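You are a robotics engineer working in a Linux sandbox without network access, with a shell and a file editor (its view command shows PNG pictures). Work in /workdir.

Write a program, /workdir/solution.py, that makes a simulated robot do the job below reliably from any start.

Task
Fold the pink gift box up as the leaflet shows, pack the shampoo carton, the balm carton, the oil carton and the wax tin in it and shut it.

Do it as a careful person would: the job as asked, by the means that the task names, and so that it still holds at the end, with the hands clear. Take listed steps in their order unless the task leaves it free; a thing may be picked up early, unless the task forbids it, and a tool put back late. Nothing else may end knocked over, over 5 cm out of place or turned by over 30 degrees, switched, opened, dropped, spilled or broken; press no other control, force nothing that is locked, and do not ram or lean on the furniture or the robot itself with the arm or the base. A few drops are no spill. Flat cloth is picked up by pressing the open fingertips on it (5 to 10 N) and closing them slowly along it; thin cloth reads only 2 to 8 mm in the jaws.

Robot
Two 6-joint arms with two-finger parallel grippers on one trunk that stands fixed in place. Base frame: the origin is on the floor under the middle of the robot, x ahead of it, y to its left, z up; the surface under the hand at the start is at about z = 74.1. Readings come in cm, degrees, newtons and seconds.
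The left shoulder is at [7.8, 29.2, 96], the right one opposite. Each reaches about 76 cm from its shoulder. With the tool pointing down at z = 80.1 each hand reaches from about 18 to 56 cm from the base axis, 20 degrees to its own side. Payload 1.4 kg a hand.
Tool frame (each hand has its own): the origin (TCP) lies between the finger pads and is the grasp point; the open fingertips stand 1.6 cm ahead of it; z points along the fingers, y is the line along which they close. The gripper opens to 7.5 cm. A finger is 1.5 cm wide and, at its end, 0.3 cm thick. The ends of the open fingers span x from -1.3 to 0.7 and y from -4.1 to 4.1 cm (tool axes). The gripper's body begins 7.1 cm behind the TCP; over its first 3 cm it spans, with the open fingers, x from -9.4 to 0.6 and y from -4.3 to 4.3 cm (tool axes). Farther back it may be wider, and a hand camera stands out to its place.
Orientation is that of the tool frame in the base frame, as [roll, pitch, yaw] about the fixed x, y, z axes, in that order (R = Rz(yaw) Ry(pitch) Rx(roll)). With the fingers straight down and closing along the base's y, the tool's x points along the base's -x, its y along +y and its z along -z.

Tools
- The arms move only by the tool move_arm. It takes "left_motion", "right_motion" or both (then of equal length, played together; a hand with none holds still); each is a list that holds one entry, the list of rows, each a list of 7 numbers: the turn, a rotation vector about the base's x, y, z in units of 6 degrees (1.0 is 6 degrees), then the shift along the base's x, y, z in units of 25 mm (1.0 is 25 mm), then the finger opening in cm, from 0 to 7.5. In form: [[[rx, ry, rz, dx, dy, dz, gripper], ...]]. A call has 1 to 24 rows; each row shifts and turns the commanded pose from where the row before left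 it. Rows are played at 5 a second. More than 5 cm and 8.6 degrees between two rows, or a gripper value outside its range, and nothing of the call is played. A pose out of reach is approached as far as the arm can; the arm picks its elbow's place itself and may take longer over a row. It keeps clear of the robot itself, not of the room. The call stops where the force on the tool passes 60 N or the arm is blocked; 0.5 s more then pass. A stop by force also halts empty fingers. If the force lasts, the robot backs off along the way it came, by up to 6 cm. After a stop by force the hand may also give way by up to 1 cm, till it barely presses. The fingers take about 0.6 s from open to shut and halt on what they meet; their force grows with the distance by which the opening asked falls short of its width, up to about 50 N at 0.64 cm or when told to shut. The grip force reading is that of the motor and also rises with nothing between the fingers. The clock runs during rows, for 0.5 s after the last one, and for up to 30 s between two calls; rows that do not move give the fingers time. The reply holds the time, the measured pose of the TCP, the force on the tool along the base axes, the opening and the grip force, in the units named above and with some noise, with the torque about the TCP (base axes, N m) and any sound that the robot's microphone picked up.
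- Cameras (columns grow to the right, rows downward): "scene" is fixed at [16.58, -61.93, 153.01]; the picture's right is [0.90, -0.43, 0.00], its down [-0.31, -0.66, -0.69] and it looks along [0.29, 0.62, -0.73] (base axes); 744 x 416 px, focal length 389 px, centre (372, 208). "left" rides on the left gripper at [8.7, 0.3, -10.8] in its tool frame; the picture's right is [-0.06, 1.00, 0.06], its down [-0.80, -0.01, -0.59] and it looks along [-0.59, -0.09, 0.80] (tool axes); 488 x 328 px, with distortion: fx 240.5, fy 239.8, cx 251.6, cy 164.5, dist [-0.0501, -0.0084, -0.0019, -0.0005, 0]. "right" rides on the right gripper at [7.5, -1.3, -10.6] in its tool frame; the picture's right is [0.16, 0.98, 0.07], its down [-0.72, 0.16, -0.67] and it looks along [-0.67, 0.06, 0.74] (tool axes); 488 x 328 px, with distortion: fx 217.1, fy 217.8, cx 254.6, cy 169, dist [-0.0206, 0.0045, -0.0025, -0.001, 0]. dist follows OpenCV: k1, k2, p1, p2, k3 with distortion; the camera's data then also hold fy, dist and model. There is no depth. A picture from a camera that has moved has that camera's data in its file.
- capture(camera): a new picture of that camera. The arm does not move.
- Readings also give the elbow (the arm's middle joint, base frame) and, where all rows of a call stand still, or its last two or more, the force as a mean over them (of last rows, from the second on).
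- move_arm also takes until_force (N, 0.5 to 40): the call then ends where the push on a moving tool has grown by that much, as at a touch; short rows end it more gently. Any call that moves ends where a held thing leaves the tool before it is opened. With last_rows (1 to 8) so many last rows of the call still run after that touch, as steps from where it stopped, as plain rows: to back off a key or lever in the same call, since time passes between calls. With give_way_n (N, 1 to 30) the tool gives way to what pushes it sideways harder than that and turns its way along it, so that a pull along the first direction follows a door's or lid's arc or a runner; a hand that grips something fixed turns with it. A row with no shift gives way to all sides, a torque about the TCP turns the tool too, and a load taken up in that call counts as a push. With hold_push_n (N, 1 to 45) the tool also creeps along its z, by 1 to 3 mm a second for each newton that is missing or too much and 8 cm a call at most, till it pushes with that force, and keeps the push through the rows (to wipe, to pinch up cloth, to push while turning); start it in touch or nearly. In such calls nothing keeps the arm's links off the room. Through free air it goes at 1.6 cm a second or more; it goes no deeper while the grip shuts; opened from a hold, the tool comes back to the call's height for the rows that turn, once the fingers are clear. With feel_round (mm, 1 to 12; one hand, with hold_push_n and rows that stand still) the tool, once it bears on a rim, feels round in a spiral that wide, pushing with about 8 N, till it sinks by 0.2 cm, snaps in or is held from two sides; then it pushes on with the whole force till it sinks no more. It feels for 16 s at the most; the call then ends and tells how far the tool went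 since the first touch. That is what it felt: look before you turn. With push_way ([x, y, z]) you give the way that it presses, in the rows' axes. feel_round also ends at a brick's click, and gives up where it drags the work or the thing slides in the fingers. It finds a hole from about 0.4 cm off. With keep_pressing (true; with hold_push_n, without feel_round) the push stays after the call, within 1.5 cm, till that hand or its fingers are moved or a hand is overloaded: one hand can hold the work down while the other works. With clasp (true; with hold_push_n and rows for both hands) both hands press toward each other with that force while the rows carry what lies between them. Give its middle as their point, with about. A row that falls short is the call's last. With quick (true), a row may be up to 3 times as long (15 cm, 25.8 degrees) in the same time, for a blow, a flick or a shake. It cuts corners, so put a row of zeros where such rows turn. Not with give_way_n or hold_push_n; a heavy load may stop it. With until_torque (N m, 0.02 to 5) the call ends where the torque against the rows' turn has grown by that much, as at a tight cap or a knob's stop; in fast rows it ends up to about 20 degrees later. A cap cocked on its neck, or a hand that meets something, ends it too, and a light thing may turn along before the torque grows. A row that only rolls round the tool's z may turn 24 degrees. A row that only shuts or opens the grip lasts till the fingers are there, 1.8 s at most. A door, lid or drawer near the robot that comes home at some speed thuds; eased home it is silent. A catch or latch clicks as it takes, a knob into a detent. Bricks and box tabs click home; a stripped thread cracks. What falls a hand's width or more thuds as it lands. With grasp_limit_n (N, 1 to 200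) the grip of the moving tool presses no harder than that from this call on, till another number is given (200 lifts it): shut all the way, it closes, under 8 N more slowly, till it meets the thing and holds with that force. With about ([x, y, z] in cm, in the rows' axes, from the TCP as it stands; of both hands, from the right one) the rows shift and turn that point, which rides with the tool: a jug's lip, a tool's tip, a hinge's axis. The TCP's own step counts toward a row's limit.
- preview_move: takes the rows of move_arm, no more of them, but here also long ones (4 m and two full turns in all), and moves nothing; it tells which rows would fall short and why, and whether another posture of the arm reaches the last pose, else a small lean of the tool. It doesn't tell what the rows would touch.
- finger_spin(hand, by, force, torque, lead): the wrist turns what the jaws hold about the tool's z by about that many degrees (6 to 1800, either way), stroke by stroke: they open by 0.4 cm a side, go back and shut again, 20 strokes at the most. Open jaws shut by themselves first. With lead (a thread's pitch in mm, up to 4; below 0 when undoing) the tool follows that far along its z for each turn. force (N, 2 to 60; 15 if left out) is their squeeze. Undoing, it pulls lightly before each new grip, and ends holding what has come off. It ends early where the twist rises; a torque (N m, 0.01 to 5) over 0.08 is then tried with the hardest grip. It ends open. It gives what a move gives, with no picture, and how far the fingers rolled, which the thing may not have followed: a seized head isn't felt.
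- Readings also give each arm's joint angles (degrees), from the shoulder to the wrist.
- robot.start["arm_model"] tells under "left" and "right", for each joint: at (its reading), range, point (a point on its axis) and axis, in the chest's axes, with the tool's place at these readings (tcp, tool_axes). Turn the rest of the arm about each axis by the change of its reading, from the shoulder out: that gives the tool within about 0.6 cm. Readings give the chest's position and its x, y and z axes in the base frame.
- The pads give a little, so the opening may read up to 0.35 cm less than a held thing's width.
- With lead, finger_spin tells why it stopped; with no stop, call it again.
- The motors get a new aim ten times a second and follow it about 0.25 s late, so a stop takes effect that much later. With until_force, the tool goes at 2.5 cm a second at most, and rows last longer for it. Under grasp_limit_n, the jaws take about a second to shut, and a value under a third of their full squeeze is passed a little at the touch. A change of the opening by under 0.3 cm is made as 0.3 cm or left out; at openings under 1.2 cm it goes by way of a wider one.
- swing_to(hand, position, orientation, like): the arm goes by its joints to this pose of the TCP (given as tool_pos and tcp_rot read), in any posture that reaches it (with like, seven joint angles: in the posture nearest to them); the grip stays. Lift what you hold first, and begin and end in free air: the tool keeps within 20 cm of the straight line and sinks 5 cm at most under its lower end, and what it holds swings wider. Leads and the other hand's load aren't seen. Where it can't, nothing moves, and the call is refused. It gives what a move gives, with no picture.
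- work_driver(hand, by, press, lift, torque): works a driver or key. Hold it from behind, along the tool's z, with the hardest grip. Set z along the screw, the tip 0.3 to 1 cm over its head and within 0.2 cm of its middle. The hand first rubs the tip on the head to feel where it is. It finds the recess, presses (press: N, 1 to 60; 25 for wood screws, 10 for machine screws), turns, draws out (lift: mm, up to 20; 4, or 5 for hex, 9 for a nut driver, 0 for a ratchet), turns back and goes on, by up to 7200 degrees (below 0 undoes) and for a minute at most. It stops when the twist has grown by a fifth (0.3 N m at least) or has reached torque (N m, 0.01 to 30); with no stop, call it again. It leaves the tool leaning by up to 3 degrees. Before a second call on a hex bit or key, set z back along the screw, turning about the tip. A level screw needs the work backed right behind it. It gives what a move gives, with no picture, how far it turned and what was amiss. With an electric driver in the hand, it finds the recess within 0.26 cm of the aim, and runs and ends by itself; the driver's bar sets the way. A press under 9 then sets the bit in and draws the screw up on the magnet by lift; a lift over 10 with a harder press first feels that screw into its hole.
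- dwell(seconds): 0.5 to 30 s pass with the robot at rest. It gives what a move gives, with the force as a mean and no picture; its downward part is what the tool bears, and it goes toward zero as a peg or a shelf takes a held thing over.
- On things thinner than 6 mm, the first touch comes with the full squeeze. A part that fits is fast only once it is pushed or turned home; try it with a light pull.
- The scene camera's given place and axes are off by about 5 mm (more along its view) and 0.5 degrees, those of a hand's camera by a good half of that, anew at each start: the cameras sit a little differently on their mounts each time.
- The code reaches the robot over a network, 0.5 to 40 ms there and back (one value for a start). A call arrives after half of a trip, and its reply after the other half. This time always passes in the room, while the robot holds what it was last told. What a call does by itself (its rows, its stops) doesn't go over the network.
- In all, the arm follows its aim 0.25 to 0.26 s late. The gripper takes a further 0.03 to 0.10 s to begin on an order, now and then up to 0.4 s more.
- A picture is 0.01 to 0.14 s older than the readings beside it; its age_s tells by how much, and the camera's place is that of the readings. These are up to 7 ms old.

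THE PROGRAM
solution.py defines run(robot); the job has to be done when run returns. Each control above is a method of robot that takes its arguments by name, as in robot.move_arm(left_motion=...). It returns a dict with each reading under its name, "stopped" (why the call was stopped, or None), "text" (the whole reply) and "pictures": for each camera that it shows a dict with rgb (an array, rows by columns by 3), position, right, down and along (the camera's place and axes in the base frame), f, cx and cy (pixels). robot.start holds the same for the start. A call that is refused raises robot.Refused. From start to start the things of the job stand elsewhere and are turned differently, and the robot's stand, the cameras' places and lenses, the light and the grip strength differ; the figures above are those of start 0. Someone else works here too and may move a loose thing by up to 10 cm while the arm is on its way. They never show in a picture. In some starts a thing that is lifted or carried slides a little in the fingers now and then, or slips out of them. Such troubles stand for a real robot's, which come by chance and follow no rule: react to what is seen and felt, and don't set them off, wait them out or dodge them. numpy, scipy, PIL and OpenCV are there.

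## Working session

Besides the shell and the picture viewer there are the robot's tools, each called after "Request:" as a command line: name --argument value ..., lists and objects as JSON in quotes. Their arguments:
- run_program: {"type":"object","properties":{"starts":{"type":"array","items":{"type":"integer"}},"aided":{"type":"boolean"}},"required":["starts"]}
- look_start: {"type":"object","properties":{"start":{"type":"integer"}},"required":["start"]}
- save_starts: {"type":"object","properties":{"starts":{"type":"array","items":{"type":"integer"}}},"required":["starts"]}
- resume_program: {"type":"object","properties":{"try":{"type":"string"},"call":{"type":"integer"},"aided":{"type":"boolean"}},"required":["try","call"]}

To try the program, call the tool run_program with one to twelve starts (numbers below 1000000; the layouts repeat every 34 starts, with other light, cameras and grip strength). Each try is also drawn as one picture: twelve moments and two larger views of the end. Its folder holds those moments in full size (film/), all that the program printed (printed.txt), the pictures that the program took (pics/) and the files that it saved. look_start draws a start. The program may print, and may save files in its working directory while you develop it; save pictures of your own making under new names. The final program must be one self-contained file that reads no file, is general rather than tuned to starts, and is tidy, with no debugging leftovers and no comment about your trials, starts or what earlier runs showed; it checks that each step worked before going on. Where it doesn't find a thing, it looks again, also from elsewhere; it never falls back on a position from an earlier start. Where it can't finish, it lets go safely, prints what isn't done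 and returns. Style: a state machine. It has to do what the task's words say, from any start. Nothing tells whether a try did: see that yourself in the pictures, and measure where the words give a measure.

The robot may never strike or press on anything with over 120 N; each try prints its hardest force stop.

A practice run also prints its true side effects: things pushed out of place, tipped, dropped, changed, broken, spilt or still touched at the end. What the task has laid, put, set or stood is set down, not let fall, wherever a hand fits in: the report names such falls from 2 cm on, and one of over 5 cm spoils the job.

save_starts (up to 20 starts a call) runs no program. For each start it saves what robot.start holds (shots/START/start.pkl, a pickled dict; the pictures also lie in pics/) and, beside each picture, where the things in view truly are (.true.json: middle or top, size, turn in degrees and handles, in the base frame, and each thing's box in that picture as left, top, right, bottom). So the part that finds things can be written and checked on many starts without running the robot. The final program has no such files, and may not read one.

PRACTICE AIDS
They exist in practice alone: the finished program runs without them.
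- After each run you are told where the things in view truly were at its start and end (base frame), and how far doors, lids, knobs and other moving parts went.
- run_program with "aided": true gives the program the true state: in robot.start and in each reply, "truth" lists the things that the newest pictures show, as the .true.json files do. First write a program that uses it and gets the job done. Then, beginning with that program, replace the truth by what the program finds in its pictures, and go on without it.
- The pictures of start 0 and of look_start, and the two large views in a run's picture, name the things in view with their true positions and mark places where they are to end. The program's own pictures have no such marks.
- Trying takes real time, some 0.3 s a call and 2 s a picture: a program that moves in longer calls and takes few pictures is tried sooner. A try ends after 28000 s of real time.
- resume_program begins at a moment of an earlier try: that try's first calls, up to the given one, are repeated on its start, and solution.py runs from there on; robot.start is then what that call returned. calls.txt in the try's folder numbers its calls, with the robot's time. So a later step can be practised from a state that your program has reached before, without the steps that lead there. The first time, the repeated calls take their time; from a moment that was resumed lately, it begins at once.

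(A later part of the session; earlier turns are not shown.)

```bash
cd /workdir && sed -n '/def tuck_flap/,/def press_flush/p' dev/old/src_105/h_job.py; for s in 23 25 26; do echo "--- $s"; d=$(ls -d runs/108_start$s* | head -1); awk '/bend_flap/{f=1} f' $d/full.txt | sed 's/  */ /g; s/\[ /[/g; s/ \]/]/g; s/rim:80.92 inner:99.88//' | head -36 | cut -c1-130; done
```

```text
    def tuck_flap(self, back, front, aim):
        """One hand braces the lid's hinge; the other bends the flap in and draws it down into the box."""
        world, pusher, tucker = self.world, self.arms[back.hand], self.arms[front.hand]
        tucker.settle(front.tuck(self.lid_angle(), world.angle("flap") - 10).raised(1.2))
        self.look([front.hand])
        lid, push = self.lid_angle(), 1.0
        tucker.settle(front.tuck(lid, world.angle("flap") - 15))
        for bends in ((*np.linspace(world.angle("flap"), 104, 5)[1:], 104), (104, 104)):
            for flap in bends:
                step = front.tuck(lid, flap, push)
                tucker.go(step, speed=0.4)
                push = np.clip(push + 3 * tucker.miss(step) @ front.frame()[:3, 0] + (flap < 100), 1, 11)
                pusher.go(back.lower(aim, 2.2, max(push - 2.5, 0)))
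            world.loosen_box(0.4, 1)
            world.expect("lid", world.angle("lid"), 4)
            self.look(doubts={"flap": (40, 120)})
            back, front = back.as_aimed(pusher), front.as_aimed(tucker)
        if world.angle("flap") < 85:
            raise Setback("the flap does not bend in")
        for angle in np.linspace(lid, 78, 4)[1:]:
            tucker.go(front.tuck(angle, 107, push, 1), speed=0.4)
            pusher.go(back.lower(aim + angle - lid, 2.2, max(push - 3, 0) * (angle < 78)), speed=0.3)
        if tucker.miss(front.tuck(78, 107))[2] > 0.9:   # the flap's edge stands on the rim
            tucker.go(front.tuck(72, 118, push + 1), front.tuck(78, 112, push + 1, 1), speed=0.3)
        tucker.go(front.tuck(75, 92), front.tuck(74, 50), speed=0.4)
        pusher.go(back.lower(max(aim, 66) + 19, 4), speed=0.3)

    def press_flush(self, pusher, front):
--- 23
 bend_flap left back 0 -90 35 right front 0 90 4 66 1.5
 r [0.2 -8.2 11.5] m [0.2 -0. -0.1] F [1 0 1] g0.2/0 
 r [0.2 -8.2 11.9] m [0.2 -0. 0.2] F [-3 1 0] g0.2/0 
 r [0.1 -8.2 11.9] m [0.1 -0. 0.2] F [0 1 0] g0.2/0 
 look#114 c1096 r 0.81 [0. -0. -0. 0.5] 
 r [-0.1 -8.5 10.] m [-0.1 -0. -0.2] F [0 0 -1] g0.2/0 
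 r [-0.1 -8.5 10.] m [-0.1 -0. -0.2] F [1 0 0] g0.2/0 
 r [-0.1 -8.4 9.9] m [-0.1 0.1 -0.2] F [1 0 0] g0.2/0 
 r [-0. -8.1 9.5] m [-0. -0.2 0.5] F [0 1 -1] g0.2/0 flap=69
 l [-0.3 3.2 7.6] m [-0.3 0.1 0.3] F [2 -2 0] g6.2/0 
 r [-0. -7.7 8.8] m [-0. -0.2 0.6] F [0 3 -1] g0.2/0 lid=67 flap=80
 l [-0.3 3.2 7.6] m [-0.3 0.1 0.3] F [1 -4 0] g6.2/1 
 r [0.1 -7.5 8.1] m [0.1 -0.5 0.3] F [-1 2 -1] g0.2/0 flap=89
 l [-0.4 3.1 7.5] m [-0.4 0. 0.2] F [0 -5 -2] g6.2/1 
 r [0.3 -7.2 8.1] m [0.3 -0.7 0.3] F [-3 2 0] g0.2/0 lid=65 flap=98
 l [-1.2 2.2 7.7] m [-1.2 -0.9 0.4] F [2 -7 -2] g6.3/2 flap=115 box=46.8,-9.4,7,t0
 r [0.3 -7.2 8.] m [0.3 -0.7 0.3] F [1 3 -1] g0.2/0 
 l [-1.2 2.2 7.7] m [-1.2 -0.9 0.4] F [1 -6 -2] g6.2/2 
 look#115 c1112 lrs 0.82 [-0. 0.1 -0. -0.]  flap:115/115
 r [0.2 -6.9 8.2] m [0.2 -0.4 0.4] F [2 1 -2] g0.2/0 lid=63 flap=106
 l [-0.3 2.3 7.7] m [-1. -0.8 0.5] F [0 -5 0] g6.3/2 flap=119 box=46.9,-10.5,7,t0
 r [0.2 -7. 8.2] m [0.3 -0.6 0.4] F [1 0 -1] g0.2/0 
 l [-0.2 2.3 7.7] m [-1. -0.8 0.5] F [2 -5 -1] g6.2/1 flap=117
 look#116 c1119 lrs 0.87 [0. 0.1 -0. -0.3]  flap:118/117
 r [-0.4 -3.8 7.3] m [-0.3 2.8 0.1] F [-1 3 0] g0.2/0 flap=139
 l [-0.1 2.7 7.8] m [-0.8 -0.3 0.9] F [3 -7 -5] g6.2/0 flap=142 box=47.1,-10.8,6,t0
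 r [-0.7 -3.7 6.4] m [-0.6 2.9 0.2] F [-1 2 0] g0.2/0 flap=140
 l [0. 2.5 7.8] m [-0.7 -0.3 1.2] F [3 -8 -4] g6.2/0 
 r [-0.8 -3.6 5.7] m [-0.7 3.1 0.5] F [0 2 0] g0.2/0 flap=138
 l [0.1 2.4 7.7] m [-0.6 -0.3 1.5] F [5 -6 -7] g6.2/0 
 r [-0.5 -9.2 7.2] m [-0.3 -0.3 -0.5] F [2 0 2] g0.2/0 lid=66 flap=56
 l [0.2 2.1 7.3] m [-0.5 -0.5 1.9] F [5 -5 -10] g5.9/0 lid=69 flap=41
 r [-0.3 -9.1 11.7] m [-0.1 -1.4 1.2] F [2 3 -1] g1.8/0 be-=89 back=86 lid=80 flap=-79
 look#117 c1131 lrs 0.73 [-0. 0. 0. 0.5]  lid:80/80 flap:90/-79
 r [-0.7 -8.6 10.4] m [-0.6 -0.8 0.2] F [2 2 -1] g1.8/0 lid=83 flap=-86
 r [-0.7 -8.4 10.1] m [-0.6 -0.6 0.] F [-1 2 -2] g1.8/0 flap=-90
--- 25
 bend_flap left back 0 -90 35 right front 0 90 -12 66 1.5
 r [0.3 -8.4 11.2] m [0.3 -0. 0.2] F [0 0 1] g0.2/0 
 r [0.3 -8.4 11.2] m [0.3 -0. 0.2] F [0 0 0] g0.2/0 
 r [-0. -8.3 11.] m [-0. 0. 0.1] F [1 0 0] g0.2/0 
 look#125 c1142 r 0.77 [-0.3 0.5 -0. -0.2] 
 r [-0.5 -8.6 9.5] m [-0.5 -0.1 -0.2] F [0 0 -1] g0.2/0 
 r [-0.4 -8.6 9.4] m [-0.4 -0. -0.3] F [0 0 0] g0.2/0 flap=61
 r [-0.3 -8.6 9.4] m [-0.3 -0.1 -0.2] F [1 1 0] g0.2/0 
 r [0.1 -8. 9.] m [0.1 -0.2 0.4] F [1 2 -2] g0.2/0 flap=72
 l [0.3 3.2 7.4] m [0.1 0.1 0.2] F [-1 -1 0] g6.2/0 
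 r [0.1 -7.7 8.3] m [0.1 -0.2 0.4] F [0 2 -1] g0.2/0 lid=69 flap=83
 l [0.3 3.3 7.3] m [0.1 0.1 0.] F [1 -2 0] g6.2/1 
 r [0.1 -7.2 8.1] m [0.1 -0.2 0.4] F [0 2 -1] g0.2/0 flap=94
 l [0.2 3.1 7.3] m [0.1 0. -0.] F [2 -4 -2] g6.2/1 
 r [0. -6.8 7.7] m [0. -0.3 0.3] F [-1 3 0] g0.2/0 flap=106
 l [0.1 3. 7.3] m [-0. -0.1 -0.] F [1 -5 -1] g6.2/1 flap=108
 r [-0. -6.8 7.7] m [0. -0.3 0.2] F [2 3 0] g0.2/0 
 l [0.1 2.8 7.3] m [-0.1 -0.3 -0.] F [0 -4 -3] g6.2/1 flap=112 box=37.4,-9.6,-14,t0
 look#126 c1158 lrs 0.83 [-0.3 0.5 -0. 0.5] flap:94/112
 r [-0. -6.8 7.8] m [0.1 -0.2 0.2] F [1 2 -1] g0.2/0 flap=108
 l [-0. 2.5 7.3] m [-0.3 -0.6 0.1] F [1 -5 -1] g6.2/1 back=89 flap=119 box=37.2,-10.2,-13,t0
 r [-0. -6.9 7.8] m [0.1 -0.3 0.2] F [1 3 -1] g0.2/0 
 l [-0. 2.5 7.4] m [-0.3 -0.6 0.1] F [1 -3 1] g6.2/1 
 look#127 c1165 lrs 0.82 [-0.3 0.5 -0. -0.4] flap:100/118
 r [0.2 -5.4 7.4] m [0.4 1.2 0.4] F [1 3 -1] g0.2/0 back=87 flap=129 box=37.3,-10.4,-11,t0
 l [0.2 2.6 7.2] m [-0.3 -0.4 0.2] F [1 -6 -4] g6.2/0 back=89 flap=137 box=37.3,-10.9,-11,t0
 r [0.6 -5.4 6.4] m [0.9 1.2 0.3] F [0 3 -2] g0.2/0 flap=135
 l [0.2 2.2 7.2] m [-0.2 -0.6 0.5] F [2 -6 -4] g6.2/0 
 r [0.8 -5.5 5.8] m [1.1 1.1 0.6] F [-2 2 -2] g0.2/0 
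 l [0.5 2.3 7.] m [0.1 -0.4 0.7] F [2 -3 -6] g6.2/0 lid=71 flap=132 box=37.7,-11.0,-10,t0
 r [0.8 -9.4 7.3] m [1. -0.5 -0.4] F [-4 2 3] g0.2/0 lid=67 flap=83 box=37.8,-11.4,-12,t0
 l [1.2 1.9 7.5] m [0.8 -0.7 2.] F [2 -3 -9] g6.0/0 box=38.1,-11.6,-14,t0
 r [0.1 -7.7 10.8] m [0.4 0.1 0.3] F [0 0 0] g1.8/0 lid=79 flap=71 box=37.9,-11.1,-13,t0
 look#128 c1177 lrs 0.86 [-0.3 0.4 -0. -0.4] lid:84/79 back:85/90 flap:90/71
 r [-0.2 -7.7 9.3] m [0.1 0.1 0.1] F [0 -1 0] g1.8/0 
 r [-0.3 -8. 5.3] m [-0. -0.3 0.3] F [1 1 -11] g1.8/0 lid=88 flap=7
--- 26
 bend_flap left back 0 -90 35 right front 0 90 -12 47.2 1.5
 r [0.1 -7.8 12.3] m [0.1 0. -0.] F [-3 -1 0] g0.1/0 
 look#102 c1009 r 0.83 [0.2 -0.2 0.1 -0.1] lid:67/72 rim:80/86 inner:99/93 flap:63/55
 r [-0.2 -8.2 10.9] m [-0.2 -0.1 -0.] F [0 0 0] g0.1/0 
 r [-0.3 -8.2 10.7] m [-0.3 -0.1 -0.2] F [1 0 0] g0.1/0 
 r [-0. -8. 10.9] m [-0. 0. -0.] F [1 0 0] g0.1/0 
 r [0. -7.4 9.8] m [0. 0.1 0.] F [-2 0 0] g0.1/0 
 l [0.8 1.8 11.1] m [1. -2.3 2.4] F [3 -1 -3] g7.5/0 
 r [0. -7.3 9.5] m [0. -0.2 0.1] F [0 1 0] g0.1/0 flap=58
 l [0.8 1.7 11.1] m [1. -2.4 2.4] F [0 -1 -4] g7.5/0 
 r [0. -7.1 9.2] m [0. -0.4 0.1] F [1 2 -1] g0.1/0 lid=74 flap=67
 l [0.8 1.8 11.1] m [1. -2.3 2.3] F [0 -2 -4] g7.5/0 
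 r [-0. -6.9 9.] m [0. -0.6 0.1] F [1 2 -1] g0.1/0 flap=78
 l [0.8 1.8 11.1] m [1. -2.3 2.3] F [1 -2 -4] g7.5/0 
 r [-0. -6.9 9.] m [0. -0.6 0.1] F [1 2 -1] g0.1/0 
 l [0.7 1.8 11.1] m [0.9 -2.3 2.3] F [-1 -1 -4] g7.5/0 
 look#103 c1025 lrs 0.87 [0.1 -0.1 0.1 0.1] rim:80/86 inner:99/93 flap:40/78
 r [0.1 -6.9 9.] m [0. -0.7 0.] F [2 3 -1] g0.1/0 
 l [0.9 1.8 11.] m [0.9 -2.4 2.3] F [-1 -3 -3] g7.5/0 
 r [0.1 -6.9 9.] m [0. -0.7 0.] F [0 2 0] g0.1/0 
 l [0.9 1.8 11.] m [0.9 -2.4 2.2] F [1 -2 -2] g7.5/0 
 look#104 c1032 lrs 0.86 [0.1 -0.1 0.1 0.1] rim:80/86 inner:99/93 flap:39/78
 r [0.1 -6.7 9.] m [0.1 0.2 -0.3] F [-1 2 0] g0.1/0 flap=88
 l [1. 1.8 11.] m [0.9 -2.3 2.2] F [2 -3 -7] g7.5/0 
 r [-0.2 -12.2 9.1] m [-0.2 -0. 0.1] F [2 0 0] g0.1/0 flap=65
 look#105 c1038 lrs 0.83 [0. -0.2 0.1 0.] back:87/85 lid:72/74 rim:80/86 inner:99/93
 l [1. 1.9 11.1] m [0.9 -2.5 2.1] F [0 -1 -1] g7.5/0 lid=72
 look#106 c1042 lrs 0.81 [0.1 -0.2 0.1 0.1] back:86/85 lid:71/72 rim:80/86 inner:99/93
 bend_flap left back -0.1 -90 35 right front 0.0 90 -12 44.5 3
 r [0.3 -8.3 10.9] m [0.3 -0. 0.1] F [0 1 0] g0.1/0 
 r [0.3 -8.3 10.9] m [0.3 0. 0.1] F [-1 0 0] g0.1/0 
 r [0.1 -8.2 11.] m [0.1 0.1 0.2] F [0 0 1] g0.1/0 
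 look#107 c1046 r 0.86 [0. -0.1 0.1 0.3] rim:80/86 inner:99/93
 r [-0.3 -8.6 8.7] m [-0.3 0. -0.2] F [0 0 -1] g0.1/0 
 r [-0.2 -8.6 8.7] m [-0.3 0. -0.2] F [0 1 -1] g0.1/0 
 r [-0. -8.7 8.6] m [-0.1 -0. -0.3] F [-3 -1 1] g0.1/0 
```

```bash
cd /workdir && for s in 26; do echo "--- $s"; d=$(ls -d runs/108_start$s* | head -1); awk '/== shut/{f=1} /bend_flap/{exit} f' $d/full.txt | sed 's/  */ /g; s/\[ /[/g; s/ \]/]/g; s/rim:80... inner:99...//' | head -50 | cut -c1-130; done;  for s in 27 28; do echo "--- $s"; d=$(ls -d runs/108_start$s* | head -1); awk '/bend_flap/{f=1} f' $d/full.txt | sed 's/  */ /g; s/\[ /[/g; s/ \]/]/g; s/rim:80... inner:99...//' | head -34 | grep -v "^ [lr] .*/[0-9]* $" | cut -c1-130; done
```

```text
--- 26
== shut
 l [-1.3 33.9 7.] m [-1.3 0.4 -0.5] F [0 1 1] g0.3/0 
 r [-1. -12.3 7.9] m [-0.1 0. -0.2] F [1 0 -1] g0.1/0 
 look#96 c972 lrs 0.85 [-0.1 -0. 0.1 0.2] 
 r [0. -9.7 1.] m [0. -0.1 0.] F [1 0 0] g0.1/0 
 r [0. -9. 0.4] m [0. -0.3 0.2] F [2 1 -6] g0.1/0 
 raise_lid left back 0 -90 35 lid 28.2
 l [-0.7 33. 7.3] m [-0.7 0.5 -0.2] F [-1 -1 0] g0.3/0 
 l [-0.6 32.7 0.6] m [-0.6 0.3 -0.2] F [3 -1 -5] g0.2/0 
 l [-0.6 32.8 0.6] m [-0.6 0.3 -0.2] F [4 -2 -6] g0.2/0 
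 l [-0.5 32.8 0.6] m [-0.5 0.3 -0.2] F [3 -1 -4] g0.3/0 
 l [-0.5 32.7 0.6] m [-0.5 0.3 0.3] F [9 -6 -12] g0.2/0 
 l [0.1 19.4 13.7] m [0.1 -0.5 0.2] F [-1 0 1] g0.3/0 back=31 lid=26 box=41.1,-0.8,-4,t0
 l [0.1 13.6 3.3] m [0.1 -0.9 0.3] F [1 -1 -1] g0.3/0 back=26 lid=24
 l [0.8 5.3 7.7] m [0.8 -1.6 0.8] F [1 -5 -1] g0.2/0 back=91 lid=46
 look#97 c986 lrs 0.82 [-0.1 -0.1 0.1 0.2] back:91/91 lid:45/46 
 l [0.1 12.9 8.8] m [0.1 -1.1 0.3] F [0 1 1] g0.2/0 back=55 lid=19
 l [0.7 1.7 9.4] m [0.7 -1.4 2.2] F [8 -10 -16] g6.2/0 back=91 be-=95 lid=75
 r [-0.7 -8.8 0.6] m [-0.1 0.1 0.1] F [-3 1 2] g0.1/0 
 r [-0. -12.1 9.] m [-0. 0. -0.] F [0 1 1] g0.1/0 lid=82 flap=59
 look#98 c994 lrs 0.87 [0. -0.2 0.1 -0.1] back:90/91 lid:83/82 
 l [0.9 1.1 10.2] m [1. -2.4 2.2] F [3 -1 -6] g6.8/0 flap=55
 look#99 c998 lrs 0.80 [0.1 0.2 0.1 -0.5] back:93/91 lid:80/83  flap:64/55
 l [0.9 1.4 11.] m [1. -2.5 2.4] F [1 0 -5] g7.5/0 back=86 be-=89 lid=77
 look#100 c1002 lrs 0.85 [0. -0.2 0.1 -0.] back:86/86 lid:77/77  flap:64/55
 l [1. 2. 11.2] m [1. -2.5 2.1] F [0 0 -3] g7.5/0 back=84 lid=69
 look#101 c1006 lrs 0.86 [0.2 -0.2 0.1 -0.3] back:85/84 lid:67/69  flap:63/55
 l [0.7 1.7 11.2] m [1. -2.4 2.4] F [3 -2 -4] g7.5/0 back=86 lid=72
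--- 27
 bend_flap left back 0 -90 35 right front 0 90 4 66 1.5
 look#122 c1135 r 0.85 [0.2 0.1 -0. -0.] 
 r [0.1 -8. 9.9] m [0.1 -0.2 0.3] F [-2 2 0] g0.2/0 flap=65 lid=64
 r [0.1 -7.8 9.2] m [0.1 -0.4 0.3] F [0 1 -2] g0.2/0 flap=72
 r [0.1 -7.5 8.8] m [0.1 -0.6 0.3] F [1 3 -1] g0.2/0 flap=82 lid=66
 l [-0.4 3. 7.4] m [-0.5 -0.1 0.2] F [1 -7 0] g6.3/2 flap=84 box=45.5,-16.3,2,t0
 r [0.1 -7.1 8.5] m [0.1 -0.7 0.3] F [2 3 -2] g0.2/0 flap=94
 l [-0.6 2.8 7.4] m [-0.7 -0.3 0.1] F [2 -8 -2] g6.3/2 flap=99
 l [-0.8 2.7 7.5] m [-0.8 -0.4 0.2] F [-2 -4 1] g6.3/2 flap=101 box=45.4,-16.6,3,t0
 look#123 c1151 lrs 0.82 [0.2 0.2 -0. 0.8] flap:88/101
 r [-0. -7.2 8.7] m [0.1 -0.8 0.4] F [2 2 -1] g0.2/0 flap=96
 l [-0.3 2.4 7.5] m [-1. -0.7 0.2] F [0 -4 -2] g6.3/2 flap=107 lid=64 box=45.4,-17.2,4,t0
 look#124 c1158 lrs 0.83 [0.2 0.3 -0. 0.6] flap:88/107
 r [-0.6 -3.9 7.4] m [-0.3 2.6 -0.] F [-1 4 -1] g0.2/0 flap=144
 r [-1.1 -3.6 6.4] m [-0.8 3. 0.1] F [-2 3 0] g0.2/0 flap=141
 l [0. 2.4 7.6] m [-0.7 -0.4 1.1] F [3 -10 -5] g6.0/0 box=45.6,-17.7,3,t0
 r [-1.2 -3.5 5.5] m [-0.9 3.2 0.3] F [-2 4 0] g0.2/0 flap=139
 r [-0.4 -9.3 7.3] m [-0.1 -0.5 -0.5] F [2 0 2] g0.2/0 flap=53 lid=66
 l [0.3 2.2 7.3] m [-0.5 -0.4 1.8] F [5 -5 -9] g6.0/0 flap=41 lid=69
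 r [-0.2 -9.1 10.6] m [0. -1.3 0.1] F [1 2 0] g1.8/0 flap=-85 be-=89 back=86 lid=82
 look#125 c1170 lrs 0.66 [0.4 0.1 -0. 0.7] flap:90/-85 lid:85/82
--- 28
 bend_flap left back 0 -90 35 right front 0 90 -12 66 1.5
 look#105 c992 r 0.77 [-0. -0.1 -0. 0.7] 
 r [-0. -8.2 8.8] m [-0. -0.3 0.2] F [0 1 -2] g0.2/0 lid=67 flap=69
 r [-0. -8. 8.2] m [-0. -0.4 0.2] F [3 0 -2] g0.2/0 flap=79
 r [-0. -7.6 7.9] m [-0. -0.5 0.2] F [4 1 -1] g0.2/0 flap=89
 l [-1.1 2.6 7.3] m [-1.2 -0.5 0.1] F [1 -5 0] g6.2/2 back=88 flap=101 box=39.6,-11.3,6,t0
 r [0.2 -7.3 7.8] m [0.2 -0.8 0.3] F [0 2 -1] g0.2/0 flap=106
 l [-1.3 2.4 7.4] m [-1.4 -0.7 0.2] F [1 -3 1] g6.2/1 flap=109
 look#106 c1008 lrs 0.73 [-0. 0. -0. -0.] flap:109/110
 r [0.1 -7.1 7.5] m [0.2 -0.5 0.] F [4 1 -1] g0.2/0 lid=65 flap=98
 l [-0.7 1.4 8.6] m [-1.4 -1.7 1.4] F [0 -2 0] g6.2/0 back=86 lid=56 box=39.9,-13.9,8,t0
 r [0.3 -7.2 7.7] m [0.4 -0.7 0.1] F [-2 1 1] g0.2/0 lid=54 flap=93
 look#107 c1015 lrs 0.73 [-0. -0.1 -0. 0.3] flap:100/93
SETBACK the box has been moved look_again ['shut', 'tuck_flap', 'f']
 cpu 10
== recover
 l [-0.4 6.5 7.2] m [-0.2 0.1 0.] F [-1 0 0] g6.2/0 back=84 lid=56 flap=82
 r [-1.1 -5. 7.6] m [0.1 -0.4 -0.] F [4 -1 0] g0.2/0 flap=78
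 l [-0.6 6.6 7.2] m [-0.2 0.2 0.] F [-1 1 1] g7.5/0 lid=54 flap=63 box=40.1,-14.2,9,t0
 r [-0.8 -5.5 7.5] m [0.3 -0.4 -0.1] F [0 1 0] g3.7/0 back=82 lid=51 box=40.3,-14.6,11,t0
 r [-0.5 -5.9 15.3] m [0.3 -0.4 -0.2] F [0 0 1] g3.7/0 back=77 lid=47 flap=32 box=40.9,-16.1,12,t0
 l [-1. 7.1 9.2] m [-0.4 0.5 -0.4] F [0 0 0] g7.5/0 back=70 flap=49
 l [0.3 51.1 17.] m [0.6 0.2 -0.4] F [-1 0 0] g7.5/0 lid=38
```

```bash
cd /workdir && d=runs/108_start26; grep -n ">>\|SETBACK\|^==" $d/full.txt | cut -c1-220 | head -30; awk '/== shut/{exit} {print}' $d/full.txt | sed 's/  */ /g; s/\[ /[/g; s/ \]/]/g; s/rim:80... inner:99...//' | grep -v "^ r " | tail -48 | cut -c1-110
```

```text
1:== survey
15:== fold_sides
196:== fold_ears
321:== fold_front
416:  >> stopped in row 4 (right hand): the held thing left the tool; the commanded pose is now the measured one
430:  >> heard: click, click
441:== raise_back
533:  >> the right wrist leant on something, up to 5 N
536:  >> the right wrist leant on something, up to 5 N
537:  >> left hand out of reach, approached as far as the arm can: row 4 (row 4: joint 4 at its end (1 is at the shoulder); short by 1.1 cm and 0.0 degrees)
546:== fold_tucks
770:== pack
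895:== shut
1002:SETBACK the flap does not bend in tuck_flap ['shut', 'tuck_flap']
1004:== recover
1019:== fold_tucks
1022:== pack
1025:== shut
1055:SETBACK the lid does not come down set_ajar ['shut', 'tuck_flap', 'set_ajar']
1057:== recover
1072:== fold_tucks
1075:== pack
1078:== shut
1147:SETBACK the lid does not stay shut shut ['shut']
1149:== recover
1164:== fold_tucks
1167:== pack
1170:== shut
1184:SETBACK the back wall did not come up swing_lid ['shut', 'swing_lid']
1186:== recover
 l [2.4 4.4 3.8] m [-0.2 -0.1 -0.1] F [-3 1 1] g4.7/13 
 l [2.4 4.4 3.7] m [-0.2 -0. -0.2] F [-1 0 1] g4.7/13 
 l [2.3 4.4 3.7] m [-0.2 0. -0.2] F [0 -1 1] g4.7/12 
 l [2.5 4.4 2.2] m [-0.1 -0.1 0.1] F [-1 1 1] g4.7/12 
 l [1.6 4.8 0.9] m [-0.1 0.1 -0.] F [1 -1 0] g4.7/12 
 l [1.1 4.9 0.7] m [0.1 0.1 0.] F [-1 0 0] g4.7/13 
 l [1.3 4.8 0.9] m [0.2 -0.1 0.3] F [0 0 0] g5.7/0 
 l [1.9 4.4 3.7] m [0.6 -0.4 0.8] F [-1 1 0] g5.7/0 
 l [2.4 4.1 8.2] m [0.5 -0.3 0.7] F [0 0 1] g5.7/0 
 look#87 c907 ls 0.94 [-0.1 -0. 0.1 0.3] 
 look#88 c910 lrs 0.89 [-0.1 -0. 0.1 0.3] 
 pick oil carton Grasp(hand='right', turn=180, lean=0)
 l [-12.3 36.2 16.7] m [-1.1 0.1 -0.7] F [-1 0 -1] g5.7/0 
 stow Grasp(hand='right', turn=0, lean=0)
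 l [-12.4 35.9 16.6] m [-1.3 -0.1 -0.8] F [3 1 0] g5.7/0 
 look#89 c924 r 0.65 [-0.1 -0. 0.1 0.3] 
 look#90 c926 r 0.66 [-0.1 -0. 0.1 0.2] 
 look#91 c935 rs 0.81 [-0. -0. 0.1 0.1] 
 look#92 c938 lrs 0.84 [-0. -0. 0.1 0.2] 
 pick wax tin Grasp(hand='left', turn=210, lean=0)
 l [-8.8 40.5 6.8] m [-1.5 -0. -0.7] F [1 0 0] g7.1/0 
 l [-8.1 40.4 3.1] m [-1.2 -0.4 -0.7] F [0 0 -1] g7.1/0 
 l [-8. 40.4 3.2] m [-1.1 -0.4 -0.6] F [1 0 -1] g7.1/0 
 l [-7.6 40.5 3.4] m [-0.8 -0.4 -0.4] F [2 0 0] g7.1/0 
 l [-7.1 40.6 2.7] m [-0.3 -0.2 0.] F [0 0 -1] g7.1/0 
 l [-6.9 40.7 2.6] m [-0. -0. -0.] F [-1 -1 0] g7.1/0 
 l [-6.8 40.7 0.9] m [0.1 -0. 0.1] F [1 1 -1] g7.1/0 
 l [-6.8 40.8 0.7] m [0. 0. -0.1] F [-1 0 0] g4.7/6 
 l [-7.5 40.4 7.7] m [-0.1 -0.1 0.2] F [0 0 1] g4.7/6 
 stow Grasp(hand='left', turn=30, lean=0)
 l [-0.3 -3.6 7.8] m [0.1 -1.3 0.3] F [3 -2 1] g4.7/6 
 look#93 c952 l 0.91 [-0. -0. 0.1 0.2] 
 l [0.2 -2.9 6.9] m [0.1 -0.9 0.1] F [-5 3 1] g4.7/6 
 l [-0.2 -2.5 6.5] m [-0.3 -0.5 -0.3] F [-1 1 1] g4.7/6 
 l [-0.1 -2.1 6.5] m [-0.2 -0.2 -0.3] F [-2 1 1] g4.7/6 
 look#94 c956 l 0.90 [-0. -0. 0.1 0.2] 
 l [0.3 -2.1 4.8] m [0.2 -0.2 0.8] F [0 0 0] g4.7/6 
 l [0. -1.9 3.9] m [-0.1 0. -0.1] F [-4 3 1] g4.7/6 
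 l [-0. -2. 3.9] m [-0.1 -0. -0.1] F [2 -1 1] g4.7/6 
 l [0.1 -2. 2.3] m [-0. -0.1 0.1] F [1 -1 0] g4.7/6 
 l [0. -1.9 1.2] m [-0.1 0. 0.2] F [1 -1 -2] g4.7/6 
 l [-0.6 -2.2 1.2] m [-0.1 0. 0.] F [-1 1 0] g4.7/6 
 l [-0.6 -2.2 1.2] m [-0. 0. -0.] F [-1 0 1] g5.7/0 
 l [-0.4 -2.5 3.5] m [0.2 -0.3 0.3] F [-5 4 1] g5.7/0 
 l [-0.3 -2.5 7.8] m [0.1 -0.1 0.3] F [-1 1 0] g5.7/0 
 look#95 c967 ls 0.90 [-0.1 -0.1 0.1 0.2] 
CK pack c967 t=1350 fe-=90 back=3 be-=90 w-=98 lid=6 s-=90 rim=86 inner=93 front=89 flap=64 w+=90 be+=93 s+=90
 cpu 11
```

```bash
cd /workdir && cat runs/1*/full.txt runs/09*/full.txt | grep ">>" | sed 's/[0-9.]\+/N/g; s/left/H/g; s/right/H/g' | sort | uniq -c | sort -rn | cut -c1-250 | head -20; grep -n ">>\|SETBACK\|^==" runs/108_start24/full.txt | cut -c1-200 | head -30
```

```text
     14   >> stopped in row N (H hand): the held thing H the tool; the commanded pose is now the measured one
     14   >> heard: click, click
     12   >> H hand out of reach, approached as far as the arm can: row N (row N: the arm would meet the other arm; short by N cm and N degrees)
      9   >> stopped in row N (H hand): the force on the tool passed its limit at N N (the readings are from after the stop); the commanded pose is now the measured one
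      4   >> the H wrist leant on something, up to N N
      4   >> H hand out of reach, approached as far as the arm can: row N (row N: joint N at its end (N is at the shoulder); short by N cm and N degrees)
      3   >> stopped in row N (H hand): the arm was blocked (hand on something outside); the commanded pose is now the measured one
      3   >> H hand out of reach, approached as far as the arm can: row N (row N: the arm can't take that pose from this posture; short by N cm and N degrees)
      2   >> the H forearm leant on something, up to N N
      1   >> H hand out of reach, approached as far as the arm can: row N (row N: joint N, N at its end (N is at the shoulder); short by N cm and N degrees)
1:== survey
15:== fold_sides
194:  >> stopped in row 1 (left hand): the force on the tool passed its limit at 60 N (the readings are from after the stop); the commanded pose is now the measured one
196:SETBACK the left arm was stopped after_stop ['fold_sides', 'crease', 'f']
198:== recover
212:== fold_sides
269:== fold_ears
410:== fold_front
507:  >> stopped in row 4 (right hand): the held thing left the tool; the commanded pose is now the measured one
517:  >> heard: click, click
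524:  >> left hand out of reach, approached as far as the arm can: row 1 (row 1: the arm would meet the other arm; short by 0.7 cm and 1.0 degrees)
525:  >> left hand out of reach, approached as far as the arm can: row 1 (row 1: the arm would meet the other arm; short by 2.3 cm and 3.0 degrees)
527:SETBACK the left arm fell short after_shortfall ['fold_front', 'release', 'lift']
529:== recover
530:  >> left hand out of reach, approached as far as the arm can: row 1 (row 1: the arm would meet the other arm; short by 3.3 cm and 5.0 degrees)
532:SETBACK the left arm fell short after_shortfall ['recover', 'relax', 'go']
534:== recover
535:  >> left hand out of reach, approached as far as the arm can: row 1 (row 1: the arm would meet the other arm; short by 4.7 cm and 8.0 degrees)
537:SETBACK the left arm fell short after_shortfall ['recover', 'relax', 'go']
539:== recover
540:  >> left hand out of reach, approached as far as the arm can: row 1 (row 1: the arm would meet the other arm; short by 4.5 cm and 8.0 degrees)
542:SETBACK the left arm fell short after_shortfall ['recover', 'relax', 'go']
544:== fold_front
547:== raise_back
570:  >> left hand out of reach, approached as far as the arm can: row 2 (row 2: the arm can't take that pose from this posture; short by 0.9 cm and 3.0 degrees)
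571:  >> left hand out of reach, approached as far as the arm can: row 1 (row 1: the arm can't take that pose from this posture; short by 1.8 cm and 6.0 degrees)
573:SETBACK the left arm fell short after_shortfall ['raise_back', 'crease', 'f']
575:== recover
576:SETBACK the left arm can't reach there check_reach ['recover', 'relax', 'go']
578:== recover
```

```bash
cd /workdir && sed -n '410,420p;512,580p' runs/108_start24/full.txt | sed 's/  */ /g; s/\[ /[/g; s/ \]/]/g; s/hand out of reach, approached as far as the arm can//' | cut -c1-150; grep -l "swing_to" -r dev/old 2>/dev/null | head -3; grep -h "swing_to" runs/*/calls.txt | head -3
```

```text
== fold_front
 l [6.4 37.8 17.6] m [0.1 0.2 0.2] F [1 0 1] g4.9/0 
 r [-1.5 -14.8 7.3] m [-0. -0.2 -0.2] F [-2 0 0] g7.5/0 
 crack right rim -1.5 90 12 5.1 3.4
 r [-1.5 -11. 2.3] m [0. -0.1 -0.2] F [1 0 -1] g7.5/0 
 look#48 c453 r 0.85 [-0.3 0.1 -0. 0.1] 
 r [-1.6 -10.9 1.3] m [-0.1 -0. 0.1] F [0 1 0] g7.5/0 
 r [-1.4 -10.9 0.6] m [0.1 -0.1 0.3] F [4 -1 -8] g7.5/0 
 r [-1.6 -10.9 -0.1] m [-0.1 -0. -0.4] F [-2 0 -36] g7.5/0 
 r [-1.6 -10.6 -0.1] m [-0.1 0.2 -0.4] F [-1 1 -35] g7.5/0 
 r [-1.6 -10.6 -0.1] m [-0.1 0.2 -0.4] F [0 1 -34] g7.5/0 
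 r [2.1 -7.6 1.8] m [0.1 0.7 0.7] F [1 1 -3] g1.9/26 fe-=90 inner=70 rim=91 box=39.4,-7.5,14,t0
 r [2.1 -7.9 1.3] m [0.1 0.4 0.4] F [0 1 -3] g3.0/0 front=88 inner=57 rim=93
 r [2.1 -7.5 1.3] m [0.1 0.8 0.2] F [0 1 -2] g1.8/36 inner=81 rim=84
 r [1.9 -7.9 0.5] m [-0.1 0.4 -0.4] F [2 0 0] g3.0/1 inner=72 rim=82
 r [1.9 -8. 0.6] m [-0.1 0.3 -0.5] F [0 -1 0] g0.8/48 front=90 inner=100 rim=80
 >> heard: click, click
 r [1.9 -8. 0.5] m [-0.1 0.3 -0.6] F [0 0 -1] g0.9/24 
 r [1.8 -8.2 0.6] m [-0.2 0.1 -0.5] F [0 0 0] g2.5/0 
 r [1.7 -6.6 0.4] m [-0.1 0.3 -0.2] F [4 1 0] g2.5/0 
 r [2. -8.7 1.8] m [0. 0.2 -0.] F [1 0 0] g6.8/0 
 r [2.1 -5.1 7.5] m [0.1 0.2 -0.] F [-2 0 1] g6.8/0 
 l [2. -5.5 3.2] m [5. -9.7 2.] F [5 -13 3] g6.1/0 be-=95
 >> left : row 1 (row 1: the arm would meet the other arm; short by 0.7 cm and 1.0 degrees)
 >> left : row 1 (row 1: the arm would meet the other arm; short by 2.3 cm and 3.0 degrees)
 l [2.3 -5.6 3.2] m [0.3 -0.2 -5.4] F [5 -11 4] g6.1/0 be-=98
SETBACK the left arm fell short after_shortfall ['fold_front', 'release', 'lift']
 cpu 67
== recover
 >> left : row 1 (row 1: the arm would meet the other arm; short by 3.3 cm and 5.0 degrees)
 l [2.3 -5.6 3.2] m [-0. 0. -0.] F [4 -10 3] g6.1/0 
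SETBACK the left arm fell short after_shortfall ['recover', 'relax', 'go']
 cpu 0
== recover
 >> left : row 1 (row 1: the arm would meet the other arm; short by 4.7 cm and 8.0 degrees)
 l [2.3 -5.6 3.2] m [-0. 0. -0.] F [4 -12 3] g6.1/0 
SETBACK the left arm fell short after_shortfall ['recover', 'relax', 'go']
 cpu 0
== recover
 >> left : row 1 (row 1: the arm would meet the other arm; short by 4.5 cm and 8.0 degrees)
 l [2.3 -5.6 3.2] m [-0. 0. -0.] F [5 -11 4] g6.1/0 
SETBACK the left arm fell short after_shortfall ['recover', 'relax', 'go']
 cpu 0
== fold_front
CK fold_front c570 t=804 s-=90 fe-=90 be-=98 front=90 be+=92 inner=99 rim=80 s+=89 fe+=90 box=39.5,-7.7,14,t0
 cpu 0
== raise_back
 r [-14.6 -25.5 17.3] m [-0.2 0.1 -0.1] F [-1 0 0] g6.8/0 be-=91 box=39.7,-9.7,15,t0
 l [9.4 16.3 15.7] m [6.4 -12.6 8.2] F [-1 1 0] g7.4/0 
 crack left flap -3 -90 4 3.8 2.7
 l [8.7 13.1 10.5] m [5.7 -11.8 8.] F [0 0 -1] g7.4/0 
 look#55 c574 l 0.90 [-0.1 1.2 -0.1 -0.1] 
 l [8.1 13.9 8.5] m [5.1 -11. 7.3] F [1 -1 0] g7.4/0 
 l [7.4 14.4 8.1] m [4.4 -10.5 6.9] F [0 0 0] g7.4/0 
 l [6.6 15. 7.4] m [3.6 -9.9 6.2] F [1 1 0] g7.4/0 
 l [5.3 16.6 5.5] m [2.3 -8.3 5.2] F [2 -2 0] g7.4/0 
 l [1.7 21.3 1.6] m [-1.3 -3.6 1.3] F [-1 0 0] g7.4/0 
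 l [1.6 21.3 1.3] m [-1.4 -3.6 1.] F [2 0 0] g7.4/0 
 l [1.8 20.9 1.3] m [-1.2 -4. 1.] F [2 -3 0] g7.4/0 
 l [2. 20.8 1.3] m [-1. -4.1 1.] F [0 -1 0] g7.4/0 
 l [2.2 20.5 1.3] m [-0.8 -4.4 1.] F [1 0 0] g7.4/0 
 l [2.4 20.2 1.2] m [-0.6 -4.7 1.] F [0 -2 0] g7.4/0 
 l [2.6 20. 1.2] m [-0.4 -4.9 0.9] F [0 0 0] g7.4/0 
 l [2.3 20.4 1.2] m [-0.7 -4.5 0.9] F [-1 3 2] g7.4/0 
 l [2.4 20.1 1.4] m [-0.6 -4.8 1.1] F [0 -1 0] g6.2/0 
 l [-0.6 16.2 1.8] m [-3. -4.3 0.3] F [0 -2 0] g5.9/0 
 l [-1.2 9.5 0.9] m [-0.6 -6.9 -1.] F [3 -6 -5] g5.6/0 be-=111
 l [-0.6 4.7 0.9] m [0.5 -4.9 -0.] F [1 -6 -12] g5.2/0 s-=92 be-=91
 l [-0.2 5.2 1.3] m [0.4 0.3 0.3] F [5 -5 -10] g6.1/0 
 >> left : row 2 (row 2: the arm can't take that pose from this posture; short by 0.9 cm and 3.0 degrees)
 >> left : row 1 (row 1: the arm can't take that pose from this posture; short by 1.8 cm and 6.0 degrees)
 l [-0.2 2.7 0.7] m [-3.2 -2.6 -1.8] F [3 -10 -11] g6.3/0 box=39.9,-10.0,15,t0
SETBACK the left arm fell short after_shortfall ['raise_back', 'crease', 'f']
 cpu 1
== recover
SETBACK the left arm can't reach there check_reach ['recover', 'relax', 'go']
 cpu 0
== recover
SETBACK the left arm can't reach there check_reach ['recover', 'relax', 'go']
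 cpu 0
```

```bash
cd /workdir && grep -n "press \|^  l " runs/108_start24/full.txt | awk -F: '$1>412 && $1<524' | cut -c1-120; sed -n '500,511p' runs/108_start24/full.txt | sed 's/  */ /g; s/\[ /[/g; s/ \]/]/g' | cut -c1-150; grep -n -B2 -A4 "left the tool" runs/108_start24/calls.txt | cut -c1-260 | head -20; sed -n '1,3p' runs/108_start24/calls.txt | cut -c1-200
```

```text
458:  l [-3.1  5.4  7.3] m [-0.1  0.4 -0.2] F [ 1  0 -1] g6.1/0 
460:  press left [-3.0, 5.0, 0.3] 300 35 6.0 26
461:  l [-3.1  5.   1.2] m [-0.1 -0.  -0.1] F [ 0  0 -1] g6.1/0 
462:  l [-3.1  5.   1.1] m [-0.1  0.  -0.2] F [ 0 -1  0] g6.1/0 
463:  l [-3.1  5.1  1.1] m [-0.1  0.1 -0.2] F [0 1 0] g6.1/0 
464:  l [-3.5  5.2 -0.1] m [-0.5  0.2 -0.4] F [  0   0 -26] g6.1/0 s-=87
523:  l [ 2.  -5.5  3.2] m [ 5.  -9.7  2. ] F [  5 -13   3] g6.1/0 be-=95
 r [2.1 -14.7 4.3] m [0.1 0.1 0.] F [0 0 -1] g4.6/0 
 r [2. -8. 6.1] m [0. 0.5 0.4] F [-2 2 0] g4.5/0 front=61 inner=18 rim=67
 r [2. -9.6 3.4] m [-0. 0.4 0.8] F [-1 3 0] g4.0/1 front=67 rim=69
 r [2. -9.2 3.6] m [0. -0.6 0.4] F [-2 4 -2] g4.0/1 front=72 rim=66
 r [2. -8.6 3.7] m [-0. -0.3 0.5] F [1 4 -1] g4.0/1 front=82 rim=57
 r [2. -8. 3.3] m [0. 0.3 0.6] F [-1 4 -3] g4.8/1 front=90 rim=60
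 r [2.1 -8.1 2.6] m [0.1 0.2 0.2] F [0 4 -2] g4.0/4 inner=32 rim=75
 >> stopped in row 4 (right hand): the held thing left the tool; the commanded pose is now the measured one
 r [2.1 -8. 2.5] m [0.1 0.3 0.3] F [0 4 -11] g3.2/4 s-=89 inner=38 rim=86 s+=89
 r [2.1 -8. 2.5] m [0.1 0.3 0.5] F [-1 6 -11] g2.5/8 inner=50 rim=92 fe+=91
 seat_front right front 2 90 4
 r [2. -8. 1.8] m [0. 0.3 0.9] F [1 0 -3] g2.9/1 rim=97
1 0.2 s capture
2 0.2 s capture
3 0.2 s capture
```

```bash
cd /workdir && grep -n -i "stop" runs/108_start24/calls.txt | cut -c1-200 | head; sed -n '535,562p' runs/108_start24/calls.txt | cut -c1-100; for f in $(grep -l "held thing left" runs/1*/full.txt); do echo $f; grep -A40 "held thing left" $f | grep "^  [lr] \|>>" | awk '/>>/{h=substr($6,2,1); n=0; if($2=="stopped")print substr($0,1,60)} /^  [lr] /{ if($1!=h && n++<1) print}' | sed 's/  */ /g' | cut -c1-110; done
```

```text
535 745.4 s move_arm
536 750.3 s move_arm
537 752.5 s move_arm
538 755.4 s move_arm
539 755.4 s capture
540 756.9 s move_arm
541 756.9 s capture
542 757.0 s capture
543 761.9 s move_arm
544 763.4 s move_arm
545 766.9 s move_arm
546 768.8 s move_arm
547 769.9 s move_arm
548 770.6 s move_arm
549 772.7 s move_arm
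550 774.5 s move_arm
551 776.3 s move_arm
552 777.0 s move_arm
553 778.1 s move_arm
554 780.2 s move_arm
555 782.9 s move_arm
556 784.4 s move_arm
557 787.2 s move_arm
558 789.2 s move_arm
559 791.9 s move_arm
560 793.0 s move_arm
561 795.0 s move_arm
562 795.7 s move_arm
runs/105_start18/full.txt
 >> stopped in row 16 (right hand): the held thing left the
runs/105_start20/full.txt
 >> stopped in row 4 (right hand): the held thing left the 
 >> stopped in row 3 (right hand): the held thing left the 
 l [-3. 5. 0.4] m [ 0.3 -0.1 0.3] F [ 2 -2 -8] g5.9/0 rim=80
 r [-0.1 -7.8 5.1] m [-0.1 -0. 0.1] F [ 3 2 -9] g0.3/0 
runs/105_start5/full.txt
 >> stopped in row 4 (right hand): the held thing left the 
 r [ 2.4 -8.6 1.5] m [0.4 0.3 0.4] F [ 0 5 -8] g1.4/24 rim=85 inner=96 front=91
runs/108_start22/full.txt
 >> stopped in row 3 (left hand): the held thing left the t
 l [-2.1 -8.5 1.3] m [-0.1 0.5 0.2] F [-1 4 -6] g1.2/26 rim=80 inner=100
 >> stopped in row 5 (right hand): the held thing left the 
 l [ 24. -20.1 17.3] m [ 0.3 -0. 0.1] F [0 1 0] g3.5/0 
runs/108_start23/full.txt
 >> stopped in row 4 (right hand): the held thing left the 
 >> stopped in row 3 (right hand): the held thing left the 
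 r [ 0.2 -8.7 1.3] m [0.2 0.2 0.2] F [-1 5 -5] g1.4/22 rim=80 inner=101
runs/108_start24/full.txt
 >> stopped in row 4 (right hand): the held thing left the 
 r [ 1.9 -8. 0.5] m [-0.1 0.3 -0.6] F [ 0 0 -1] g0.9/24 
 l [ 2.3 -5.6 3.2] m [ 0.3 -0.2 -5.4] F [ 5 -11 4] g6.1/0 be-=98
 l [ 2.3 -5.6 3.2] m [-0. 0. -0.] F [ 4 -10 3] g6.1/0 
 l [ 2.3 -5.6 3.2] m [-0. 0. -0.] F [ 4 -12 3] g6.1/0 
 l [ 2.3 -5.6 3.2] m [-0. 0. -0.] F [ 5 -11 4] g6.1/0 
runs/108_start26/full.txt
 >> stopped in row 4 (right hand): the held thing left the 
 r [ 0.5 -8.8 1.4] m [0.5 0.1 0.3] F [ 1 6 -7] g1.4/25 rim=80 inner=101 front=91
runs/108_start27/full.txt
 >> stopped in row 3 (right hand): the held thing left the 
 r [ 2.2 -8.8 1.4] m [0.2 0.2 0.3] F [ 0 6 -5] g1.5/27 inner=100 rim=81 front=91
runs/108_start28/full.txt
 >> stopped in row 3 (right hand): the held thing left the 
 r [ 2.5 -8.7 1.4] m [0.5 0.2 0.3] F [ 1 4 -8] g1.4/26 rim=81 inner=100
```

```bash
cd /workdir && cat > dev/st.py <<'E'
import glob,re,sys
for f in sorted(glob.glob('runs/*/full.txt')):
    if int(f[5:8])<int(sys.argv[1]): continue
    L=open(f).read().split('\n')
    for i,l in enumerate(L):
        m=re.search(r'stopped in row \d+ \((\w)\w+ hand\): (.{22})',l)
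        if m:
            o='l' if m[1]=='r' else 'r'
            b=[x for x in L[:i] if x.startswith('  %s ['%o)][-1:]; a=[x for x in L[i:] if x.startswith('  %s ['%o)][:1]
            if b and a:
                F=re.search(r'F \[(.*?)\]',b[0])[1]
                if abs(float(F.split()[2]))>8: print(f[5:-9],m[2],'|',re.sub(' +',' ',b[0])[:70],'|',re.sub(' +',' ',a[0])[:66])
E
python3 dev/st.py 80
```

```text
080_start0 the held thing left th |  l [-0.8 4.5 0.1] m [-0.8 -0.5 -0.2] F [ -1 1 -24] g6.0/0  |  l [-0.4 4.8 0.3] m [-0.2 0.3 -0.2] F [ 1 -1 -5] g6.0/0 
080_start0 the held thing left th |  l [-0.9 4.8 -0.1] m [-0.9 -0.2 -0.4] F [ 3 1 -27] g6.0/0  |  l [-0.2 4.9 0.3] m [-0.1 0.2 -0.2] F [ 0 1 -2] g6.0/0 
080_start0 the held thing left th |  l [-0.7 4.7 -0.1] m [-0.7 -0.3 -0.4] F [ -1 1 -23] g6.0/0  |  l [-0.3 4.5 0.3] m [-0.2 0.3 -0.3] F [ 0 0 -2] g6.0/0 inner=34
082_start16 the held thing left th |  l [-3.1 4.9 0.4] m [-0.1 -0.1 0.1] F [ -2 2 -23] g5.8/0  |  l [-2.6 4.9 0.6] m [0.2 0.1 0.3] F [ 2 -2 -3] g5.8/0 box=42.5,-8.
082_start16 the held thing left th |  l [-3.1 4.9 0.4] m [-0.1 -0.1 0.1] F [ -2 2 -23] g5.8/0  |  l [-2.6 4.9 0.6] m [0.2 0.1 0.3] F [ 2 -2 -3] g5.8/0 box=42.5,-8.
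082_start22 the held thing left th |  r [3.3 5. 0.2] m [ 0.3 0. -0.1] F [ -1 0 -26] g6.0/0  |  r [2.9 4.8 0.4] m [-0.6 0.1 0.3] F [ 0 -1 -3] g6.0/0 
085_start13 the held thing left th |  l [-3.1 5.3 0.2] m [-0.1 0.3 -0.1] F [ 0 -4 -27] g5.8/0  |  l [-2.8 5.3 0.5] m [ 0.1 -0.2 0.3] F [ 1 -1 -3] g5.8/0 s+=88
085_start19 the held thing left th |  l [-3.3 5. 0.1] m [-0.3 0. -0.2] F [ -3 -1 -26] g5.8/0  |  l [-2.9 4.9 0.5] m [ 0.3 -0.1 0.5] F [ 0 0 -4] g5.8/0 box=38.7,-1
085_start19 the held thing left th |  l [-3.3 5. 0.1] m [-0.3 0. -0.2] F [ -3 -1 -26] g5.8/0  |  l [-2.9 4.9 0.5] m [ 0.3 -0.1 0.5] F [ 0 0 -4] g5.8/0 box=38.7,-1
085_start19 the held thing left th |  r [ 0. -2.9 0.6] m [0. 0.1 0.3] F [ -1 -2 -14] g6.0/0  |  r [ 0.2 -1.9 0.8] m [ 0.2 -0.3 -0.1] F [ 2 5 -1] g6.0/0 lid=-42
085_start22 the held thing left th |  r [3.5 5.2 0.2] m [ 0.5 0.2 -0.1] F [ -1 2 -25] g6.0/0  |  r [3.5 5.1 0.4] m [-0.2 -0.2 0.3] F [-1 0 -4] g6.0/0 
089_start13 the held thing left th |  l [-3. 5.6 0.2] m [-0. 0.6 -0.1] F [ 0 0 -25] g6.1/0  |  l [-2.8 5.4 0.5] m [ 0.1 -0.2 0.4] F [ 0 2 -3] g6.1/0 
089_start13 the arm was blocked (h |  r [ 0.1 -3.2 0.4] m [ 0.1 -0.2 0.1] F [ 1 1 -13] g6.0/0  |  r [-0. -3.2 0.5] m [ 0.1 -0.1 0. ] F [-2 -2 0] g6.0/0 
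089_start22 the held thing left th |  r [3.4 5.3 0.2] m [ 0.4 0.3 -0.1] F [ -2 -1 -28] g6.0/0  |  r [3.1 5. 0.4] m [-0.2 -0.1 0.3] F [-3 -3 -4] g6.0/0 
089_start22 the held thing left th |  r [3.4 5.3 0.2] m [ 0.4 0.3 -0.1] F [ -2 -1 -28] g6.0/0  |  r [3.1 5. 0.4] m [-0.2 -0.1 0.3] F [-3 -3 -4] g6.0/0 
089_start5 the held thing left th |  l [-3.5 5. 0.1] m [-0.5 0. -0.2] F [ 3 -3 -28] g6.0/0  |  l [-3.1 4.7 0.5] m [ 0.4 -0.1 0.5] F [ 0 -2 -8] g6.0/0 
089_start5 the held thing left th |  l [-3.5 5. 0.1] m [-0.5 0. -0.2] F [ 3 -3 -28] g6.0/0  |  l [-3.1 4.7 0.5] m [ 0.4 -0.1 0.5] F [ 0 -2 -8] g6.0/0 
089_start9 the held thing left th |  l [-3.6 4.7 0.3] m [-0.6 -0.3 0. ] F [ 0 1 -26] g5.9/0  |  l [ 1.5 -4.7 3. ] m [ 4.4 -8.7 1.5] F [ 3 -9 3] g5.9/1 
105_start15 the arm was blocked (h |  r [-0. -3. 0.5] m [-0. 0. 0.3] F [ 2 0 -12] g6.0/0  |  r [ 0.2 -3. 0.6] m [-0. -0.1 0. ] F [ 2 2 -1] g6.0/0 
105_start20 the held thing left th |  l [-3.4 5.1 0.2] m [-0.4 0.1 -0.1] F [ -1 -2 -26] g5.9/0  |  l [-3. 5. 0.4] m [ 0.3 -0.1 0.3] F [ 2 -2 -8] g5.9/0 rim=80
105_start20 the held thing left th |  l [-3.4 5.1 0.2] m [-0.4 0.1 -0.1] F [ -1 -2 -26] g5.9/0  |  l [-3. 5. 0.4] m [ 0.3 -0.1 0.3] F [ 2 -2 -8] g5.9/0 rim=80
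105_start5 the held thing left th |  l [-3.6 5. 0.2] m [-0.6 -0. -0.1] F [ -1 1 -26] g5.9/0  |  l [-3.1 4.9 0.5] m [ 0.4 -0.1 0.5] F [ 2 -2 -8] g5.9/0 
105_start5 the force on the tool  |  r [ 2.1 -9. 0.4] m [ 0.1 -0.2 0.2] F [ 2 2 -10] g0.2/0  |  r [ 1.1 -9. 0.7] m [ 0.1 0. -0.1] F [1 1 0] g0.2/0 
108_start22 the held thing left th |  r [3.2 5.3 0.2] m [ 0.2 0.3 -0.1] F [ -1 0 -26] g5.8/0  |  r [3. 5. 0.5] m [-0.4 -0.1 0.4] F [ 1 2 -4] g5.8/1 
108_start23 the held thing left th |  l [-3.3 5.2 0.1] m [-0.3 0.2 -0.2] F [ 0 1 -24] g5.9/0  |  l [-3. 5.1 0.5] m [ 0.2 -0. 0.6] F [ 0 -1 -3] g5.9/0 
108_start23 the held thing left th |  l [-3.3 5.2 0.1] m [-0.3 0.2 -0.2] F [ 0 1 -24] g5.9/0  |  l [-3. 5.1 0.5] m [ 0.2 -0. 0.6] F [ 0 -1 -3] g5.9/0 
108_start24 the held thing left th |  l [-3.5 5.2 -0.1] m [-0.5 0.2 -0.4] F [ 0 0 -26] g6.1/0 s-=87 |  l [ 2. -5.5 3.2] m [ 5. -9.7 2. ] F [ 5 -13 3] g6.1/0 be-=95
108_start26 the held thing left th |  l [-3.1 5.4 0.2] m [-0.1 0.4 -0.1] F [ 1 -1 -28] g6.0/0  |  l [-3. 5. 0.5] m [ 0.1 -0.4 0.4] F [-1 1 -5] g6.0/0 
108_start27 the held thing left th |  l [-3.2 5.2 0.2] m [-0.2 0.2 -0.1] F [ -2 1 -27] g5.8/0  |  l [-3. 4.8 0.5] m [ 0.2 -0.1 0.5] F [ 5 -1 -5] g6.1/0 
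108_start28 the held thing left th |  l [-3.2 5.3 0.2] m [-0.2 0.3 -0.1] F [ 2 0 -27] g6.0/0  |  l [-2.9 5. 0.5] m [ 0.2 -0.3 0.4] F [ 0 -1 -2] g6.0/0 
```

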